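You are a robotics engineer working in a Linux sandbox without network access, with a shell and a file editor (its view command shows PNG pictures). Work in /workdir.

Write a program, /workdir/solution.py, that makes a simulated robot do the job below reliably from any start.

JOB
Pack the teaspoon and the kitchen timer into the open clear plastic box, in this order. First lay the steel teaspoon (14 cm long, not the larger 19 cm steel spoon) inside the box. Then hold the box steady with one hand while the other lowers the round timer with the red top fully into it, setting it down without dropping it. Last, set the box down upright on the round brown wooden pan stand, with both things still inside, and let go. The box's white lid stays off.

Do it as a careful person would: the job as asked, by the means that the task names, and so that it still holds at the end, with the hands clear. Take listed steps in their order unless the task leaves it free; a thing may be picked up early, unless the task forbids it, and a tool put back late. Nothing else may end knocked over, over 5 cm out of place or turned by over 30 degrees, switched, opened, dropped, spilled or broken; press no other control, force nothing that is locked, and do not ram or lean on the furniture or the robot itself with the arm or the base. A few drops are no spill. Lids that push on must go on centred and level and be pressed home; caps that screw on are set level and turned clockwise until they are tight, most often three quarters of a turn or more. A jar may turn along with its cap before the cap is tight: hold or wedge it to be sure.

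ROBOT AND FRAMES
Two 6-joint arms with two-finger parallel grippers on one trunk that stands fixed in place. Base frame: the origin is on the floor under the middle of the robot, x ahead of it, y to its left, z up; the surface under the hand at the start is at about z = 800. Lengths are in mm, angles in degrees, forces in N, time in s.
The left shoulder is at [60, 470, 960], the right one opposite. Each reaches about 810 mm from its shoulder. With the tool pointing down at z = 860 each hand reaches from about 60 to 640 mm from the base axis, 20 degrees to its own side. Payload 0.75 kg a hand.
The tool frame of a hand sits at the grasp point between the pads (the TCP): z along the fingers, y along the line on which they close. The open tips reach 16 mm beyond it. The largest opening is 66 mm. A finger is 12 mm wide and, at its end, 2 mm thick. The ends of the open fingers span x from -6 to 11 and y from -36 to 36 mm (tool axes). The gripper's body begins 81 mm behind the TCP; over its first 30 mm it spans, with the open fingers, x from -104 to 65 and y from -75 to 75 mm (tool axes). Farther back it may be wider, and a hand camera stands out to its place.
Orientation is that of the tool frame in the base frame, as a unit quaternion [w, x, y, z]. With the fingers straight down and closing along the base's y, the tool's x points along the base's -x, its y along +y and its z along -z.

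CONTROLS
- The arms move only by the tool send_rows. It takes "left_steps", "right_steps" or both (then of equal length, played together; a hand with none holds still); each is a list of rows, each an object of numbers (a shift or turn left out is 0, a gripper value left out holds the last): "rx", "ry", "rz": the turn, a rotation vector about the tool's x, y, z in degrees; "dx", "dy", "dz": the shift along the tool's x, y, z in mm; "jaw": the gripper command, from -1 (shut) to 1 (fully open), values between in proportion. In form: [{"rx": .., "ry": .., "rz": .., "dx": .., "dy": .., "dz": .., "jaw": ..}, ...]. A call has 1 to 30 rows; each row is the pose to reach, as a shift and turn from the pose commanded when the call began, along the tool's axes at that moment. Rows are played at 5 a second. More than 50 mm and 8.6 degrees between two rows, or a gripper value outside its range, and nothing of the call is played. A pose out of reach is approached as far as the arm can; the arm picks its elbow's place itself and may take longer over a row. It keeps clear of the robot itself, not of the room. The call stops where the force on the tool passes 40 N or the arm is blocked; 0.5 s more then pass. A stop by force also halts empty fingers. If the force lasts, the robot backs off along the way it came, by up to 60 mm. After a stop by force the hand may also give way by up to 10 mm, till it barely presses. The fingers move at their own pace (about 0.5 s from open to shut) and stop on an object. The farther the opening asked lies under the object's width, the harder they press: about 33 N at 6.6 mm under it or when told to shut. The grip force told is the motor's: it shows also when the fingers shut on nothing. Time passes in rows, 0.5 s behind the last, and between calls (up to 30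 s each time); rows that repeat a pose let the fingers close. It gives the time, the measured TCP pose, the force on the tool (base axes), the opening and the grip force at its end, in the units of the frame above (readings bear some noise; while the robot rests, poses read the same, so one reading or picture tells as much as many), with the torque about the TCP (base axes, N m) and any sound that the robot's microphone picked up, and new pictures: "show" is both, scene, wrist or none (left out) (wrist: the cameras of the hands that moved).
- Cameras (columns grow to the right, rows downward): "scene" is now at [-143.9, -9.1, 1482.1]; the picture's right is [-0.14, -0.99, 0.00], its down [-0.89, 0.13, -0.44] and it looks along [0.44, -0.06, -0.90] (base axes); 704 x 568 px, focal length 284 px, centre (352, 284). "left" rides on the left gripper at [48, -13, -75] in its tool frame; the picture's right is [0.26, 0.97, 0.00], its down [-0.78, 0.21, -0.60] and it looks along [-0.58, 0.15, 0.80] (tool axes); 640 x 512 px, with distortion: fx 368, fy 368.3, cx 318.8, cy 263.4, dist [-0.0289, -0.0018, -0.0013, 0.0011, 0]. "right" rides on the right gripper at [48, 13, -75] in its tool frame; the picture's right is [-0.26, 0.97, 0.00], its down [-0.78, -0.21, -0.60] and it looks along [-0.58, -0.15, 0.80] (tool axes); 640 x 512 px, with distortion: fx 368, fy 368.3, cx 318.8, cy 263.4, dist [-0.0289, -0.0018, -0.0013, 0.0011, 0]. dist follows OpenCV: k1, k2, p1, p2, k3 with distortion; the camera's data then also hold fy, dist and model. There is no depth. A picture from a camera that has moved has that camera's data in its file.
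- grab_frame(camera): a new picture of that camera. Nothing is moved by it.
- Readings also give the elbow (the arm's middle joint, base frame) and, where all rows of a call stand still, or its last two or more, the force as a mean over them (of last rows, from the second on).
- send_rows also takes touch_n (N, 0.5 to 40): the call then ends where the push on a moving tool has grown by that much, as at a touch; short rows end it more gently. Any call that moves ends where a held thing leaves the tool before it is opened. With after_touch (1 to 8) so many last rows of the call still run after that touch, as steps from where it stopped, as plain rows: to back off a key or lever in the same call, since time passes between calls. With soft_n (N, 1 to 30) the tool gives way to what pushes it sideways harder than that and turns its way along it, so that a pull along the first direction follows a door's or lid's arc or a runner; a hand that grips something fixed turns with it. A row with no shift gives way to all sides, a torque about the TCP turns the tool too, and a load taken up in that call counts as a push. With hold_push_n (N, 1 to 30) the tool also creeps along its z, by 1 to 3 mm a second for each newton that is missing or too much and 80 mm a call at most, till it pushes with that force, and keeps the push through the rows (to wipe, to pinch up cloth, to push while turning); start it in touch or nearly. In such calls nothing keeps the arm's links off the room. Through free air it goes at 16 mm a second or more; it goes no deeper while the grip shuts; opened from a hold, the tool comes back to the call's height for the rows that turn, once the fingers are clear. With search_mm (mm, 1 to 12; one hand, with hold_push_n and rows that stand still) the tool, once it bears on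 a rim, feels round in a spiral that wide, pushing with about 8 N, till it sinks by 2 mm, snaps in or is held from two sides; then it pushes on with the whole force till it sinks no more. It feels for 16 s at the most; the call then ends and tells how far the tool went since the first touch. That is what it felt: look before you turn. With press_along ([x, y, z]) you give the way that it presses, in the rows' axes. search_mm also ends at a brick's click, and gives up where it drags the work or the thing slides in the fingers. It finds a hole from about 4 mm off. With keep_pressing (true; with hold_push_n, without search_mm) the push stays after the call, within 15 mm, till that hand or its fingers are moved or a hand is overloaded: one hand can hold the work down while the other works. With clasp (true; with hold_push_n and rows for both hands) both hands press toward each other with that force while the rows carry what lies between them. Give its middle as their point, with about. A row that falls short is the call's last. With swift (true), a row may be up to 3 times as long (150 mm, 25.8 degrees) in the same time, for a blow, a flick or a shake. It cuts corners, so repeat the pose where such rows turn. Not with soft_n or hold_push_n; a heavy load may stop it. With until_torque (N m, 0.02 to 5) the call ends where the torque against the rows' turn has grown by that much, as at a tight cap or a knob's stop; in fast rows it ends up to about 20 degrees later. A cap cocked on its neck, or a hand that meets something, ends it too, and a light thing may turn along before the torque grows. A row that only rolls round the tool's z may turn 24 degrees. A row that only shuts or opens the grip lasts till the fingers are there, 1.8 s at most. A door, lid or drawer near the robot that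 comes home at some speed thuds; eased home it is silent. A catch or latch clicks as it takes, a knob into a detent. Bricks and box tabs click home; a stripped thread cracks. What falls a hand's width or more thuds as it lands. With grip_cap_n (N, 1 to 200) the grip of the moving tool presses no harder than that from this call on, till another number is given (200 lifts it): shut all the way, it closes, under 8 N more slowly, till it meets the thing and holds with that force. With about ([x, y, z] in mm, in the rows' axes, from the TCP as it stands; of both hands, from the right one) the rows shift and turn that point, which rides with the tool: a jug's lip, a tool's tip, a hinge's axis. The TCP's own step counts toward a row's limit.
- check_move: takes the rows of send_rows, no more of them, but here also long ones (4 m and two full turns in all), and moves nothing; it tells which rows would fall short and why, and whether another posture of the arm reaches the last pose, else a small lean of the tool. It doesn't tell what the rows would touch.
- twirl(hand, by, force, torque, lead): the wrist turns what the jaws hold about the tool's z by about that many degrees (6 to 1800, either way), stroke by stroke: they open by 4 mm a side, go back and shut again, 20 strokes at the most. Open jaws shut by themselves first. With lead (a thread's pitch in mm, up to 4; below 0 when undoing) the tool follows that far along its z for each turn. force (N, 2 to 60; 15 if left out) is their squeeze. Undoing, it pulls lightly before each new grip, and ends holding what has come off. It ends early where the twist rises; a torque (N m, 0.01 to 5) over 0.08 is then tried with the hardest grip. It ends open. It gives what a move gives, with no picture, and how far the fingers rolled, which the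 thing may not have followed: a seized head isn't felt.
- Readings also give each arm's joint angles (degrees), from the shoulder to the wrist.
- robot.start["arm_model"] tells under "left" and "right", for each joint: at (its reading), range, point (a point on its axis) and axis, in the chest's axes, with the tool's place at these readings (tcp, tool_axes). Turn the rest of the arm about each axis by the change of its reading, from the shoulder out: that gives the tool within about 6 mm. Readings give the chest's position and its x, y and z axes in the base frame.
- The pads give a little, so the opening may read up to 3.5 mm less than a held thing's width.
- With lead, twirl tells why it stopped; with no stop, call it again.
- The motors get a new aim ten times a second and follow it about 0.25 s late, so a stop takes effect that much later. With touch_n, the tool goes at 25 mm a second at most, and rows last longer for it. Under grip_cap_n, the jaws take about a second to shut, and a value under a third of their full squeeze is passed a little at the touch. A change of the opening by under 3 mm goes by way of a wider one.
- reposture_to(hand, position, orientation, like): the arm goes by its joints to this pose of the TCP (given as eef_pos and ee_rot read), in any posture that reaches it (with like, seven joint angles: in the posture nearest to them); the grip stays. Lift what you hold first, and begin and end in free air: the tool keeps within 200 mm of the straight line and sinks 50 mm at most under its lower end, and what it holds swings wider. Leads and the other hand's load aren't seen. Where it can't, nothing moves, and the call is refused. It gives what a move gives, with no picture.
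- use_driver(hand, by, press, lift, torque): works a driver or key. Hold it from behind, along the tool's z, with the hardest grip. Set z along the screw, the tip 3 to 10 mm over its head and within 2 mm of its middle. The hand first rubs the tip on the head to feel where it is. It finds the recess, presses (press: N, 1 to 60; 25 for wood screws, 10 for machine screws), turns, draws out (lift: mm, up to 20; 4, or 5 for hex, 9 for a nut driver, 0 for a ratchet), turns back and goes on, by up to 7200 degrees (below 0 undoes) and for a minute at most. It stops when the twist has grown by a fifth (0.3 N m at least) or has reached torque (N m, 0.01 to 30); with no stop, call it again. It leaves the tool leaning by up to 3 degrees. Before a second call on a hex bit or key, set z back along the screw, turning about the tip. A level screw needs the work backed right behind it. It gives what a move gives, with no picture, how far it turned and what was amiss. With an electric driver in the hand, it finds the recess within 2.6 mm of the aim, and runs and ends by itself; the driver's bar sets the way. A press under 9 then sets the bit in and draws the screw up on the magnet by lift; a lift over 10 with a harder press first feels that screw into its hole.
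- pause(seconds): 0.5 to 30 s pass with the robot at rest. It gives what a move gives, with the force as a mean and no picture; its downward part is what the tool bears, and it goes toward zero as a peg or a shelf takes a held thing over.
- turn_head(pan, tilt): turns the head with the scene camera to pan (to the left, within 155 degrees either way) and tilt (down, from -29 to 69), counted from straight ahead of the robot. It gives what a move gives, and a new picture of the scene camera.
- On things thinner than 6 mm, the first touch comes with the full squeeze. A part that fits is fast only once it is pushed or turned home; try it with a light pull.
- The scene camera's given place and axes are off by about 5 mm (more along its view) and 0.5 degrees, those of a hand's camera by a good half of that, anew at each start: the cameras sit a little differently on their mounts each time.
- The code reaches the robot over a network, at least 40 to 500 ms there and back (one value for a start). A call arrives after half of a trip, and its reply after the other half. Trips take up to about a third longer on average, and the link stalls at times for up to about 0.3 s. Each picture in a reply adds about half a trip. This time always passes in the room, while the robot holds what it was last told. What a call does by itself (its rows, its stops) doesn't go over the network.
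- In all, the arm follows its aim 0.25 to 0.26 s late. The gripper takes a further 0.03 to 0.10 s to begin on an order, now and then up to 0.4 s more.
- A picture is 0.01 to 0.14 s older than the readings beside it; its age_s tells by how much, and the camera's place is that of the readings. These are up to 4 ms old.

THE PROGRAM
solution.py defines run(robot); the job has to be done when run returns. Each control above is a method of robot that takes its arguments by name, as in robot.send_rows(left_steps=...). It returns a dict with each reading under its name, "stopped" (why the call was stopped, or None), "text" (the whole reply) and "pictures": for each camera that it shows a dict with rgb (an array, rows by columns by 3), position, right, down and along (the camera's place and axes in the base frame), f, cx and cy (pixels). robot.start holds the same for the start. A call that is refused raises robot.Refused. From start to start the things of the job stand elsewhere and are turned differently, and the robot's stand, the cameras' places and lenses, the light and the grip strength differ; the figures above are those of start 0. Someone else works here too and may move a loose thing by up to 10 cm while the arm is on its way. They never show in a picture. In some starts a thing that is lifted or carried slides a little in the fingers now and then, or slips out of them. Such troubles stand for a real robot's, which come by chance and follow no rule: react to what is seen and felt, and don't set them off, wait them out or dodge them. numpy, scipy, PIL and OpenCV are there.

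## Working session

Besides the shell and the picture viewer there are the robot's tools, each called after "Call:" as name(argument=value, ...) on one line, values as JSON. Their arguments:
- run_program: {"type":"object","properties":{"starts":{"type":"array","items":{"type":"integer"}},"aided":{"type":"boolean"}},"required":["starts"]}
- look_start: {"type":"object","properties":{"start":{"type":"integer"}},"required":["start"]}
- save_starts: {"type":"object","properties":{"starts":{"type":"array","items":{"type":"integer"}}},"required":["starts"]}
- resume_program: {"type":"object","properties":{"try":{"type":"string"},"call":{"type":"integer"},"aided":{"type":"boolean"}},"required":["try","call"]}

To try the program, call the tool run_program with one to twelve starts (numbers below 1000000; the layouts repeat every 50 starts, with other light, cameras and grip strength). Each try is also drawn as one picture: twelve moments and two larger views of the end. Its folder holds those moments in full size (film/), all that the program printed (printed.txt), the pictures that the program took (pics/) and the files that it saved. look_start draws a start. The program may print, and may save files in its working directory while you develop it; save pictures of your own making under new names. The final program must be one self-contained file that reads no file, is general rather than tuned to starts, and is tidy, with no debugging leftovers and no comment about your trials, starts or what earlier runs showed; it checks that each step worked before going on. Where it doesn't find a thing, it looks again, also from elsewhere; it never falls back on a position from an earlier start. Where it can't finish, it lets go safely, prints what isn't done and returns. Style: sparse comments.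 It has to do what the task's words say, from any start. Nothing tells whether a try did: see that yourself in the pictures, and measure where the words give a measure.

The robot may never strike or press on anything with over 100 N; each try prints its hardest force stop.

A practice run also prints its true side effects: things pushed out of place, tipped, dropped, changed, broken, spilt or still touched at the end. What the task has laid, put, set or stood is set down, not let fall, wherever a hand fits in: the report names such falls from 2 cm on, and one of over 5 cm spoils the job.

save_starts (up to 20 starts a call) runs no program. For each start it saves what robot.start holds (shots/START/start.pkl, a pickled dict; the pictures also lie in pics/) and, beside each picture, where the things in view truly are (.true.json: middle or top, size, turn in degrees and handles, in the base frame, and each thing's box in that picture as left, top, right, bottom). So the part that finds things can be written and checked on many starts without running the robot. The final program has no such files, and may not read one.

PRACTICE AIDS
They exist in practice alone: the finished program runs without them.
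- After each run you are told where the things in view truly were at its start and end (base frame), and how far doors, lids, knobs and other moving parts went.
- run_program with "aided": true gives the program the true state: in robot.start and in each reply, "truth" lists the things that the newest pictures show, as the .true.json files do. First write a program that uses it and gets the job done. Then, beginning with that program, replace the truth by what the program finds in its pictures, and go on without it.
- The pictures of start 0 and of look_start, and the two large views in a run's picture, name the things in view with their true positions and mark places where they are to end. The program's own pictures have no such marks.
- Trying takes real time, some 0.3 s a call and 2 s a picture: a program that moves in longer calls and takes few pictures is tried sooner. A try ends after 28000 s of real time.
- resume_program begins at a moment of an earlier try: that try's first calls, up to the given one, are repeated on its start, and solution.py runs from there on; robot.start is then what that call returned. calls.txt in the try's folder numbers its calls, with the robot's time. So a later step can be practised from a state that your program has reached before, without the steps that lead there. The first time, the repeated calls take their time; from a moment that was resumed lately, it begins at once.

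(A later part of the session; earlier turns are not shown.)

```bash
cd /workdir; wc src/*.py dev/*.py; cat src/c_job.py
```

```text
  464  2464 19806 src/a_see.py
  310  1866 15811 src/b_arm.py
  350  1664 14791 src/c_job.py
   21    49  1346 dev/an3.py
   45   158  3022 dev/calbox.py
   47   164  3212 dev/calfing.py
   57   188  3676 dev/caltimer.py
   41   185  2755 dev/clear.py
   19    84  1496 dev/clear2.py
   22    57  1509 dev/e1.py
   18    41   913 dev/e2.py
   18    48  1084 dev/e3.py
   58   260  4900 dev/e4.py
   14    37   608 dev/e5.py
   19    76  1239 dev/e6.py
   28   134  1808 dev/e7.py
   15    53   797 dev/ed.py
   30    82  1488 dev/geo.py
   22    64  1260 dev/kin.py
   28   114  1560 dev/lag.py
   12    74   821 dev/layouts.py
   17    48   795 dev/mont.py
   13    45   877 dev/plot.py
   63   239  3703 dev/rec.py
   17    79  1055 dev/tplan.py
   10    43   673 dev/tscene.py
   13    60   661 dev/tspoon.py
   47   169  2711 dev/xlib.py
 1818  8545 94377 total


# ---------------------------------------------------------------- grips and places
# The box's own x points to the end where the spoon's bowl lies. For the timer that end is turned to the left.

def wall_grip(side, along, yaw, lean, depth):
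    """The hand's pose in the box's frame as it pinches one of the sloping long walls."""
    return shift(along, 37.8 * side, BOX_HEIGHT - depth) @ turn(x=-10 * side) @ tips_at((0, 0), 0, yaw, lean)


def timer_grip(yaw):
    """On the timer's body, under the dial."""
    return tips_at((0, 0), 26, yaw, -22)


def spoon_grip(lean, skew=0.0):
    """On the raised neck, with the bowl in the camera's view."""
    return tips_at((5, 0), 2 + abs(lean) / 14, 180 + skew, lean)


def spoon_grips(arm, spoon, lean):
    """That grip, then askew or tipped toward the shoulder for where the reach calls for it."""
    across = np.cross((0, 0, 1), unit(apply(inv(spoon), arm.shoulder) * (1, 1, 0)))
    return [turn(*(tip * across)) @ spoon_grip(lean, skew) for tip in (0, 8, 16) for skew in (0, 12, -12)]


def gap_to_box(box, points):
    """The least distance, seen from above, from the box's rim to any of the points."""
    beyond = abs(apply(inv(box), points)[:, :2]) - (BOX_HALF - 25)
    return (norm(np.maximum(beyond, 0), axis=1) + np.minimum(beyond.max(1), 0)).min() - 25


def raised_to(goal, z):
    return shift(z=z - apply(goal, TIPS)[2]) @ goal


SPOON_RESTS = standing(0, 2, -10, BOX_FLOOR), standing(0, -2, 10, BOX_FLOOR)
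TIMER_REST = standing(-24, 0, -76, 12)  # on the spoon's handle, with room for a finger behind it
STEADYING_GRIP = wall_grip(-1, 23, 0, 32, 17)  # leans away from the hand that brings the timer
CARRYING_GRIPS = [wall_grip(side, 0, yaw, lean, 25) for lean in (0, -15, 15, -30, 30) for side in (1, -1) for yaw in (0, 180)]
WIDTHS = {SPOON: (1.5, 12), TIMER: (54, 64), BOX: (1.5, 8)}
RELEASES = {SPOON: (13,), TIMER: (60, OPEN), BOX: (3, 6.5, 10, 24)}


# ---------------------------------------------------------------- the job

class Job:
    def __init__(self, robot):
        self.robot = robot
        self.left, self.right = self.arms = Arm(robot, "left"), Arm(robot, "right")
        self.places = {}  # as the head's camera sees them
        self.packed = set()
        self.edge = None

    def get_ready(self):
        for arm in self.arms:
            for yaw in (-15, 15, -40):
                arm.move(tips_at((400, 240 * arm.outward), COUNTER + 270, yaw * arm.outward, -50), OPEN)
                if arm.find_own_fingers():
                    break
            self.park(arm)
        self.robot.turn_head(pan=0, tilt=55)

    def park(self, arm):
        goal = tips_at((310, 350 * arm.outward), COUNTER + 190, 0)
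        if norm(twist_to(arm.pose, goal)) > 25:
            arm.travel(goal, None if arm.load else OPEN)

    def head_view(self):
        view = View(self.robot.grab_frame(camera="scene")["pictures"]["scene"])
        for arm in self.arms:
            arm.hide_from_head(view)
        return view

    def survey(self):
        for arm in self.arms[::-1]:
            self.park(arm)
        view = self.head_view()
        self.edge = self.edge or find_counter_edge(view)
        for shape, finder in ((BOX, find_box), (STAND, find_stand), (TIMER, find_timer), (SPOON, find_spoon)):
            result = None if shape in self.packed else finder(view)
            if result:
                self.note(shape, result.pose)
            elif shape not in self.packed and shape not in self.places:
                raise Setback(f"the {shape.name} is not to be seen")

    def note(self, shape, pose):
        yaw = yaw_of(pose) if shape in (BOX, SPOON) else 0.0
        if shape is BOX:
            bowl_end = yaw_of(self.places[BOX]) if SPOON in self.packed else 85
            yaw = bowl_end + wrap(yaw - bowl_end, 180)
        self.places[shape] = standing(*xy(pose), yaw)

    def sight(self, arm, shape, grip, height, span=100, spread=ON_COUNTER):
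        """Find a thing with a hand's camera, from near the place where the hand is to work on it."""
        guess = arm.from_head @ self.places[shape]
        arm.travel(arm.viewpoint(shape, guess, raised_to(guess @ grip, COUNTER + height), span))
        view = arm.look()
        if self.left.load is shape:
            self.left.hide_fingers(view, guess @ inv(self.left.held))
        pose = arm.spot(view, shape, guess, spread)
        arm.from_head = shift(*(xy(pose) - xy(self.places[shape])))
        return pose

    def close_on(self, arm, shape, pose):
        arm.set_opening(*((19, 15, 11, 7.5, 4, 0) if shape is BOX else (0,)))
        arm.load, arm.held = shape, inv(arm.pose) @ pose
        self.feel_load(arm)

    def feel_load(self, arm):
        shape = arm.load
        if not WIDTHS[shape][0] < arm.width < WIDTHS[shape][1]:
            arm.load = None
            raise Setback(f"the {shape.name} is not properly in the fingers")

    def examine_load(self, arm):
        """Measure how the spoon or the timer lies in the fingers."""
        arm.look()
        view = arm.view(masked=False)
        if arm.load is TIMER:
            arm.hide_fingers(view, arm.pose)
        result = locate(view, arm.load, arm.pose @ arm.held, 6, 0, doubt((5, 5, 4, 5, 5, 4)))
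        if result.match > 0.5:
            arm.held = inv(arm.pose) @ result.pose

    def release(self, arm):
        arm.set_opening(*RELEASES[arm.load])
        arm.load = None
        arm.move_by(z=COUNTER + 95 - arm.tips[2], pace=14)

    def obstacles(self):
        return {shape: apply(pose, shape.solid) for shape, pose in self.places.items()
                if shape is not BOX and shape not in self.packed}

    # the spoon

    def spoon_pickups(self):
        """The arms that can take the spoon, each with the lean of its hand."""
        spoon = self.places[SPOON]
        ways = [(arm, lean) for lean in (0, -14, 14) for arm in self.arms]
        stretches = [arm.stretch(arm.from_head @ spoon @ spoon_grip(lean)) for arm, lean in ways]
        return [way for way, stretch in zip(ways, stretches) if stretch <= max(REACH - 10, min(stretches))]

    def spoon_plan(self, box, margin):
        """A way to take the spoon that also reaches into the box, and the spoon's place in it."""
        for rest in SPOON_RESTS:
            for arm, lean in self.spoon_pickups():
                if arm.reaches(arm.from_head @ box @ rest @ spoon_grip(lean), margin):
                    return arm, lean, rest
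        return None

    def take_spoon(self, arm, lean):
        guess = arm.from_head @ self.places[SPOON]
        spoon = self.sight(arm, SPOON, arm.choose(guess, spoon_grips(arm, guess, lean)), 100)
        grip = arm.choose(spoon, spoon_grips(arm, spoon, lean))
        arm.move(shift(z=72) @ spoon @ grip, 32)
        arm.move(shift(z=20) @ spoon @ grip, pace=18)
        spoon = arm.spot(arm.look(), SPOON)
        arm.trim(spoon @ grip, 2)
        if arm.lower(spoon @ grip) > 3:
            arm.lower(spoon @ grip)
        self.close_on(arm, SPOON, spoon)
        arm.move_by(z=22, pace=10)
        self.examine_load(arm)

    def lay_spoon(self, arm, rest):
        box = self.sight(arm, BOX, rest @ inv(arm.held), 130)
        self.examine_load(arm)
        goal = box @ rest @ inv(arm.held)
        arm.move(shift(z=78) @ goal, pace=25)
        self.examine_load(arm)
        goal = arm.spot(arm.view(), BOX) @ rest @ inv(arm.held)
        arm.move(shift(z=61) @ goal, pace=10)
        arm.trim(goal)
        arm.move(shift(z=22) @ goal, pace=10)
        arm.trim(goal)
        arm.lower(goal)
        self.examine_load(arm)
        self.feel_load(arm)
        self.release(arm)
        arm.set_opening(OPEN)
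        box = self.sight(arm, BOX, inv(box) @ arm.pose, 130)
        if spoon_in(arm.view(), box) is None:
            raise Setback("the teaspoon is not in the box")
        self.packed.add(SPOON)

    # the box

    def ready_for_timer(self, box, margin):
        timer = self.places[TIMER]
        return (abs(wrap(yaw_of(box) - 85)) < 28 - margin / 3
                and apply(inv(box), timer[:3, 3])[0] < -50 - margin
                and gap_to_box(box, apply(timer, TIMER_SOLID)) > margin - 10
                and self.left.reaches(self.left.from_head @ box @ STEADYING_GRIP, margin)
                and self.right.reaches(self.right.from_head @ box @ TIMER_REST @ timer_grip(0), margin))

    def box_moves(self):
        """Ways to bring the box where both hands can work on it: an arm, its grip and the new place."""
        box, obstacles = self.places[BOX], self.obstacles()
        goals = [standing(*place, yaw) for place in grid(self.edge + np.arange(70, 220, 15), range(-105, 106, 15))
                 for yaw in (85, 72, 98)]

        def cost(goal):
            crowding = sum(max(0, 60 - gap_to_box(goal, points)) for points in obstacles.values())
            return (norm(xy(goal) - (320, -10)) + 0.5 * norm(xy(goal) - xy(box))
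                    + 2 * abs(yaw_of(goal) - 85) + 2 * crowding)

        for goal in sorted(goals, key=cost):
            if any(gap_to_box(goal, points) < (32 if shape is SPOON else 15) for shape, points in obstacles.items()):
                continue
            way = [gap_to_box(nudged(box, share * twist_to(box, goal)), obstacles[TIMER]) for share in np.linspace(0, 1, 9)]
            if min(way) < min(15, way[0] - 1) or not self.ready_for_timer(goal, 38):
                continue
            if SPOON not in self.packed and not self.spoon_plan(goal, 36):
                continue
            for grip in CARRYING_GRIPS:
                if norm(apply(box @ grip, TIPS)[:2] - xy(self.places[TIMER])) < 65:
                    continue
                for arm in self.arms[::-1]:
                    ends = [arm.posture(arm.from_head @ pose @ grip, 35) for pose in (box, goal)]
                    if all(end is not None for end in ends) and abs(ends[1][5] - ends[0][5]) < 175:
                        yield arm, grip, goal

    def take_box(self, arm, grip):
        box = self.sight(arm, BOX, grip, 125)
        arm.move(raised_to(box @ grip, box[2, 3] + BOX_HEIGHT + 22))
        box = arm.spot(arm.look(), BOX)
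        arm.set_opening(26)
        arm.move(box @ grip, pace=12)
        arm.trim(box @ grip, 1.5)
        self.close_on(arm, BOX, box)

    def carry(self, arm, place, lift):
        """Move the load low over the counter, set it down and let go."""
        goal = place @ inv(arm.held)
        arm.move_by(z=lift, pace=9)
        arm.move(shift(z=lift - 3) @ goal, pace=20)
        if arm.lower(goal) > 3:
            arm.lower(goal)
        self.release(arm)

    def shift_box(self):
        move = next(self.box_moves(), None)
        if move is None:
            raise Setback("there is no room to work on the box")
        arm, grip, goal = move
        self.take_box(arm, grip)
        self.carry(arm, arm.from_head @ goal, 25)
        self.places[BOX] = goal

    # the timer

    def take_timer(self):
        arm = self.right
        guess = arm.from_head @ self.places[TIMER]
        fingers = block((-20, 20), (-58, -33, 33, 58), (-25,))
        grips = [timer_grip(15 + turned) for turned in (0, 20, -20, 40, -40, 60, -60, 80)]
        grips.sort(key=lambda grip: -min(gap_to_box(self.places[BOX], apply(self.places[TIMER] @ grip, fingers)), 12))
        timer = self.sight(arm, TIMER, arm.choose(guess, grips), 115, 20)
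        grip = arm.choose(timer, grips)
        for rise, pace in ((50, 25), (29, 8)):
            goal = standing(*xy(timer)) @ grip
            arm.move(shift(z=rise) @ goal, pace=pace)
            timer = arm.spot(arm.look(), TIMER)
            arm.trim(standing(*xy(timer)) @ grip, 0.8)
        timer = standing(*xy(timer))
        if arm.lower(timer @ grip) > 8:
            raise Setback("the fingers did not get round the timer")
        self.close_on(arm, TIMER, timer @ grip @ inv(timer_grip(0)))
        arm.move_by(z=20, pace=10)

    def lower_timer(self):
        arm = self.right
        box = self.sight(arm, BOX, shift(-20, 55) @ TIMER_REST @ timer_grip(0), 125, 0, NEARLY_LEVEL)
        self.take_timer()
        goal = box @ TIMER_REST @ inv(arm.held)
        away = xy(arm.pose @ arm.held) - xy(box @ TIMER_REST)
        if norm(away) > 150:
            arm.move(shift(*(115 * unit(away)), 6) @ goal, pace=25)
        arm.move(raised_to(arm.pose, apply(goal, TIPS)[2] + 68), pace=16)
        arm.move(shift(z=64) @ goal, pace=20)
        self.examine_load(arm)
        box = arm.spot(arm.view(), BOX)
        goal = box @ TIMER_REST @ inv(arm.held)
        arm.move(shift(z=53) @ goal, pace=8)
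        arm.trim(goal, 1.5)
        arm.move(shift(z=20) @ goal, pace=10)
        arm.trim(goal)
        arm.lower(goal, 5)
        self.feel_load(arm)
        self.release(arm)
        self.packed.add(TIMER)
        arm.move(shift(*(-70 * box[:2, 0]), 20) @ arm.pose)
        self.park(arm)

    # the stand

    def deliver(self):
        arm = self.left
        result = find_stand(self.head_view())
        if result:
            self.note(STAND, result.pose)
        box = arm.pose @ arm.held
        place = standing(*xy(arm.from_head @ self.places[STAND]), yaw_of(box), COUNTER + STAND_HEIGHT)
        arm.held = inv(shift(0, -38, 44) @ turn(x=4) @ shift(0, 38, -44) @ inv(arm.held))
        goal = place @ inv(arm.held)
        arm.move(shift(z=42) @ box @ inv(arm.held), pace=8)
        arm.move(shift(z=22) @ goal, pace=20)
        view = self.head_view()
        box = locate(view, BOX, inv(arm.from_head) @ arm.pose @ arm.held, 20, 4, doubt((30, 30, 1, 3, 3, 5)))
        view.hide(apply(box.pose, BOX_SOLID), 3)
        stand = locate(view, STAND, self.places[STAND], 20)
        if arm.lower(goal, 5) > 3:
            arm.lower(goal, 5)
        self.release(arm)
        self.park(arm)

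    def advance(self):
        """Take the next step. True once all is done."""
        self.survey()
        box = self.places[BOX]
        if SPOON not in self.packed:
            plan = self.spoon_plan(box, 20)
            if plan:
                arm, lean, rest = plan
                self.take_spoon(arm, lean)
                self.lay_spoon(arm, rest)
            else:
                self.shift_box()
        elif TIMER not in self.packed:
            if self.ready_for_timer(box, 22):
                self.take_box(self.left, STEADYING_GRIP)
                self.lower_timer()
                self.deliver()
                return True
            self.shift_box()
        return False


def run(robot):
    job = Job(robot)
    job.get_ready()
    for _ in range(8):
        try:
            if job.advance():
                return
        except Setback as setback:
            print(setback)
            if any(arm.load for arm in job.arms) or TIMER in job.packed:
                return
```

```bash
cd /workdir; cat src/b_arm.py
```

```text
# ---------------------------------------------------------------- the arms

OFFSET_SPREAD = np.array([1.0, 0.8, 1.2, 2.2, 2.2, 2.6])  # of the joints' true angles about their readings
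REACH = 596.0  # from the shoulder to the wrist, with the elbow still a little bent
OPEN = 66.0
TRAVEL_HEIGHT = COUNTER + 90


class Setback(Exception):
    """A step did not work."""


def tips_at(place, z, yaw, lean=0.0):
    """The hand's pose with its fingertips at a place. At yaw 0 the fingers close along y and the camera
    is on the robot's side; a positive lean tips the hand away from the camera's side."""
    return standing(*place, yaw, z) @ turn(y=180 + lean) @ shift(*-TIPS)


class Arm:
    """One arm. Its pose is the reading, corrected by what the hand's camera has seen."""

    def __init__(self, robot, side):
        self.robot, self.side = robot, side
        start = robot.start
        model = start["arm_model"][side]
        chest = shift(*start["chest position"])
        chest[:3, :3] = np.transpose(start["chest axes"])
        self.used = norm(model["axis"], axis=1) > 0.5
        self.home = np.array(model["at"])[self.used]
        self.limits = np.array(model["range"])[self.used]
        self.pivots = apply(chest, model["point"])[self.used]
        self.axes = unit(np.array(model["axis"]) @ chest[:3, :3].T)[self.used]
        tool = shift(*model["tcp"])
        tool[:3, :3] = Rotation.from_matrix(np.transpose(model["tool_axes"])).as_matrix()
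        self.home_pose = chest @ tool
        self.shoulder = self.pivots[1]
        self.wrist = apply(inv(self.home_pose), self.pivots[4])
        self.outward = np.sign(self.shoulder[1])
        self.offset = np.zeros(6)
        self.found = {shape: np.eye(4) for shape in (BOX, SPOON, TIMER)}
        self.cov = np.diag(np.r_[OFFSET_SPREAD, ANY_WAY * 3] ** 2)  # of the offsets and the poses found
        self.read(start)
        self.aim = self.angles + self.lag(self.angles)[0]
        self.seen_from = self.angles
        self.picture = start["pictures"][side]
        self.mount = self.given_mount = inv(self.pose) @ View(self.picture).pose
        self.from_head = np.eye(4)  # from places as the head's camera sees them to places as this hand finds them
        self.load, self.held = None, None  # the shape in the fingers and its pose in the hand

    def read(self, reply):
        self.angles = np.array(reply[f"{self.side}_joint angles"])[self.used]
        self.width = reply[f"{self.side}_width"]
        self.elbow = np.array(reply[f"{self.side}_elbow"])

    @property
    def pose(self):
        return self.forward(self.angles + self.offset)[0]

    @property
    def tips(self):
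        return apply(self.pose, TIPS)

    def forward(self, angles, point=(0, 0, 0)):
        """The tool's pose, and the Jacobian at a point of the tool."""
        turns = Rotation.from_rotvec(self.axes * (angles - self.home)[:, None], degrees=True).as_matrix()
        chain, axes, pivots = np.eye(4), [], []
        for axis, pivot, matrix in zip(self.axes, self.pivots, turns):
            axes.append(chain[:3, :3] @ axis)
            pivots.append(apply(chain, pivot))
            joint = shift(*(pivot - matrix @ pivot))
            joint[:3, :3] = matrix
            chain = chain @ joint
        pose = chain @ self.home_pose
        return pose, np.c_[np.radians(np.cross(axes, apply(pose, point) - pivots)), axes].T

    def inverse(self, goal, angles):
        for _ in range(30):
            pose, jacobian = self.forward(angles)
            error = twist_to(pose, goal)
            if abs(error).max() < 0.02:
                return angles, True
            step = np.linalg.solve(jacobian.T @ jacobian + 1e-3 * np.eye(6), jacobian.T @ error)
            angles = angles + step / max(1, abs(step).max() / 20)
        return angles, False

    def stretch(self, goal):
        return norm(apply(goal, self.wrist) - self.shoulder)

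    def within_reach(self, goal):
        """The pose, drawn toward the shoulder as far as need be."""
        wrist = apply(goal, self.wrist) - self.shoulder
        excess = norm(wrist[:2]) - np.sqrt((REACH - 4) ** 2 - wrist[2] ** 2)
        return shift(*(-max(excess, 0) * unit(wrist[:2]))) @ goal

    def posture(self, goal, margin=0.0):
        """Joint angles for a pose, elbow up and wrist unflipped; None if there are none."""
        if not 190 < self.stretch(goal) < REACH - margin:
            return None
        bearings = [apply(pose, self.wrist) - self.shoulder for pose in (self.home_pose, goal)]
        swing = np.degrees(np.angle(complex(*bearings[1][:2]) / complex(*bearings[0][:2])))
        seed = np.array([self.home[0] + swing * self.axes[0, 2], 25, 85, 0, 70, 0])
        pose, jacobian = self.forward(seed)
        seed[5] = yaw_of(inv(pose) @ goal) * (jacobian[3:, 5] @ pose[:3, 2])
        angles, reached = self.inverse(goal, seed)
        readings = wrap(angles - self.offset)
        room = min((readings - self.limits[:, 0]).min(), (self.limits[:, 1] - readings).min())
        return readings + self.offset if reached and room > 2 + margin / 4 and angles[4] > 12 else None

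    def reaches(self, goal, margin=0.0):
        return all(self.posture(shift(z=rise) @ goal, margin) is not None for rise in (0, 70))

    def choose(self, pose, grips):
        """The first grip on a thing that the arm reaches with room to spare, or else at all."""
        for margin in (20, 6):
            for grip in grips:
                if self.reaches(pose @ grip, margin):
                    return grip
        raise Setback(f"the {self.side} hand cannot reach there")

    def move(self, goal, opening=None, pace=35.0, pressing=False):
        """Go straight to a pose, by at most pace mm a row."""
        begin, end = self.angles + self.offset, self.posture(goal)
        if end is None:
            raise Setback(f"the {self.side} hand cannot reach there")
        start, way = self.tips, apply(goal, TIPS) - self.tips
        count = int(np.ceil(1.25 * max(norm(way) / pace, abs(end - begin).max() / 7, 0.1)))
        path = []
        for share in np.arange(1, count + 1) / count:
            share -= np.sin(2 * np.pi * share) / (8 * np.pi)
            between = begin + share * (end - begin)
            pose = self.forward(between)[0]
            angles, reached = self.inverse(shift(*(start + share * way - apply(pose, TIPS))) @ pose, between)
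            path.append((angles if reached and angles[2] > 15 else between) - self.offset)
        self.play(path + path[-1:], opening, pressing)

    def move_by(self, x=0.0, y=0.0, z=0.0, **options):
        self.move(shift(x, y, z) @ self.pose, **options)

    def travel(self, goal, opening=None, pace=40.0):
        """Rise clear of the things on the counter, then go to a pose."""
        if self.tips[2] < TRAVEL_HEIGHT - 12:
            self.move(self.within_reach(shift(z=TRAVEL_HEIGHT - self.tips[2]) @ self.pose), pace=20)
        self.move(goal, opening, pace)

    def trim(self, goal, tolerance=1.0):
        """Take out what is left of a sideways error with the waist and the wrist, which stick least."""
        for _ in range(3):
            error = np.r_[(apply(goal, TIPS) - self.tips)[:2], rotvec(goal @ inv(self.pose))[2]]
            if norm(error[:2]) < tolerance or norm(error[:2]) > 12:
                return
            jacobian = self.forward(self.angles + self.offset, TIPS)[1][[0, 1, 5]] * (1, 0, 0, 0, 1, 1)
            step = np.linalg.solve(jacobian.T @ jacobian + 0.3 * np.eye(6), jacobian.T @ error)
            self.play([self.angles + 0.8 * step] * 2)

    def lower(self, goal, pace=7.0):
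        """Ease down to a pose where the hand or its load may touch; gives how much too high it stays."""
        self.move(goal, pace=pace, pressing=True)
        return self.tips[2] - apply(goal, TIPS)[2]

    def set_opening(self, *openings):
        for opening in openings:
            self.send([self.aim] * (3 if opening == openings[-1] else 1), opening)

    def lag(self, angles):
        """How far each joint hangs under its aim, and how far friction keeps it behind."""
        load = (self.stretch(self.forward(angles)[0]) - 360) / 200
        return (np.array([0, -0.15 - 0.75 * load, 0.2, 0, -0.7, 0]),
                np.array([0.13, max(0.75 + 0.4 * load, 0.5), 0.45, 0.1, 0.15, 0.2]))

    def play(self, path, opening=None, pressing=False):
        """Follow a path of joint readings, leading each joint by its lag."""
        before = anchor = self.angles
        sag, friction = self.lag(before)
        lead = (self.aim - before - sag) / friction
        aims = []
        for angles in path:
            moving = abs(angles - anchor) > 0.07
            lead = np.where(moving, np.sign(angles - anchor), lead.clip(-1, 1))
            anchor = np.where(moving, angles, anchor)
            sag, friction = self.lag(angles)
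            aims.append(angles + sag + lead * friction)
        self.send(aims, opening)
        if not pressing:
            gone = self.angles - (path[-5] if len(path) > 4 else before)
            lead = np.where(gone * lead > 0.25, lead, ((self.aim - self.angles - sag) / friction).clip(-1, 1))
            self.aim = self.angles + sag + lead * friction

    def send(self, aims, opening):
        poses = [self.forward(self.aim)[0]]
        for aim in aims:
            step = twist_to(poses[-1], self.forward(aim)[0])
            parts = 1 + int(max(norm(step[:3]) / 47, norm(step[3:]) / 8))
            poses += [self.forward(angles)[0] for angles in np.linspace(self.aim, aim, parts + 1)[1:]]
            self.aim = aim
        jaw = {} if opening is None else {"jaw": float(np.clip(2 * opening / OPEN - 1, -1, 1))}
        for first in range(0, len(poses) - 1, 21):
            steps = [twist_to(np.eye(4), inv(poses[first]) @ pose) for pose in poses[first + 1:first + 22]]
            rows = [dict(zip(("dx", "dy", "dz", "rx", "ry", "rz"), step.tolist()), **jaw) for step in steps]
            reply = self.robot.send_rows(**{f"{self.side}_steps": rows})
            self.read(reply)
            if reply["stopped"] or "out of reach" in reply["text"]:
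                self.aim = self.angles + self.lag(self.angles)[0]
                raise Setback(f"the {self.side} hand stopped: {reply['stopped'] or 'out of reach'}")

    def look(self):
        self.picture = self.robot.grab_frame(camera=self.side)["pictures"][self.side]
        self.cov[:6, :6] += norm(self.angles - self.seen_from) / 3000 * np.diag(OFFSET_SPREAD ** 2)
        self.seen_from = self.angles
        return self.view()

    def view(self, masked=True):
        """The newest picture of the hand's camera, with the fingers and their load masked."""
        view = View(self.picture)
        view.pose = self.pose @ self.mount
        if masked:
            self.hide_fingers(view, self.pose)
            if self.load:
                view.hide(apply(self.pose @ self.held, self.load.solid))
        return view

    def hide_fingers(self, view, pose, margin=7):
        for part in FINGER_PARTS:
            for side in (1, -1):
                view.hide(apply(pose, (part + (0, self.width / 2, 0)) * (1, side, 1)), margin)

    def hide_from_head(self, view):
        pose = inv(self.from_head) @ self.pose
        self.hide_fingers(view, pose, 4)
        for part in HAND_PARTS:
            view.hide(apply(pose, part), 5)
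        joint = block(*[(-28, 28)] * 3)
        view.hide(np.vstack([joint + apply(pose, self.wrist), joint + self.elbow]), 5)

    def find_own_fingers(self):
        """Learn where the camera sits from the outline of the open fingers. True if they were clear to see."""
        view = self.look()
        image = view.layer("light", 1.0)
        points, tangents = [], []
        for side in (1, -1):
            for (start, end), count in zip(FINGER_EDGES, (14, 4, 14)):
                points.append((np.linspace(start, end, count + 2)[1:-1] + (0, self.width / 2, 0)) * (1, side, 1))
                tangents.append(np.tile(unit(start - end) * (side, 1, side), (count, 1)))
        points, tangents = np.vstack(points), np.vstack(tangents)
        normals = view.trace(points, tangents, self.given_mount)[1]
        shifts = np.mgrid[-10:11, -9:10, -15:16:1.5].reshape(3, -1).T
        pixels = view.project(points - shifts[:, None], self.given_mount)
        merit = contrast(nearest(image, pixels - 4 * normals), nearest(image, pixels + 4 * normals))
        mount = shift(*shifts[np.tanh(merit / 0.5).sum(1).argmax()]) @ self.given_mount
        for window in (8, 5, 3, 2, 2):
            pixels, normals = view.trace(points, tangents, mount)
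            error, found = find_edges(image, pixels, normals, window)
            slope = np.stack([((view.project(points - 0.1 * axis, mount) - pixels) * normals).sum(1) * 10
                              for axis in np.eye(3)], 1)
            weight = found / np.hypot(1, 2 * error / window)
            mount = shift(*np.linalg.lstsq(slope * weight[:, None], error * weight, rcond=None)[0]) @ mount
        clear = (found & (abs(error) < 1.5)).mean() > 0.7
        if clear:
            self.mount = mount
        return clear

    def viewpoint(self, shape, pose, near, span=100):
        """The hand's pose, level with near, from which most of a thing shows."""
        view = self.view()
        room = cv2.distanceTransform(view.clear, cv2.DIST_L2, 3)

        def merit(goal):
            view.pose = goal @ self.mount
            points, tangents = outline_at(shape, pose, view.pose, 48)
            shown = (nearest(room, view.project(points)) / (20 * view.scale(pose))).clip(0, 1)
            return firmness(tangents, shown) - norm(xy(goal) - xy(near)) / 800

        steps = np.arange(-span, span + 1, 20)
        goals = [self.within_reach(shift(*step) @ near) for step in grid(steps, steps)]
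        for goal in sorted(goals, key=merit, reverse=True):
            if self.posture(goal) is not None:
                return goal
        raise Setback(f"the {self.side} hand cannot get a view of the {shape.name}")

    def spot(self, view, shape, guess=None, spread=ON_COUNTER):
        """The pose of a thing near the guess or, without one, where it was last found.
        Its known size and height also show how far the hand is off its readings."""
        first = 6 + 6 * list(self.found).index(shape)
        slot, cov = slice(first, first + 6), self.cov.copy()
        if guess is None:
            cov[slot, slot] += np.diag([0.5, 0.5, 0, 0, 0, 0.2])
        else:
            cov[slot] = cov[:, slot] = 0
            cov[slot, slot] = np.diag(np.square(spread))
        link = np.zeros((12, len(cov)))
        link[:6, slot] = np.eye(6)
        link[6:, :6] = self.forward(self.angles + self.offset, self.mount[:3, 3])[1]
        prior = link @ cov @ link.T + doubt((0,) * 6, (0.4, 0.4, 0.4, 0.2, 0.2, 0.2))
        if guess is None:
            result = fit(view, shape, self.found[shape], prior, 6.0)
        else:
            result = locate(view, shape, guess, 40, 0 if shape is TIMER else 12, prior)
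        gain = cov @ link.T @ inv(prior)
        changes = (gain @ result.twists).reshape(-1, 6)
        fixed = guess is None or result.firm > max(0.4 * result.seen, 0.1)
        if result.match < 0.55 or not fixed or norm((self.offset + changes[0]) / OFFSET_SPREAD) > 6:
            raise Setback(f"the {shape.name} is not where it was")
        self.offset = self.offset + changes[0]
        self.found = {other: nudged(pose, change) for (other, pose), change in zip(self.found.items(), changes[1:])}
        self.found[shape] = result.pose
        self.cov = cov + gain @ (result.cov - prior) @ gain.T
        pose = self.pose @ self.mount @ inv(nudged(view.pose, result.twists[6:])) @ result.pose
        view.pose = self.pose @ self.mount
        return pose
```

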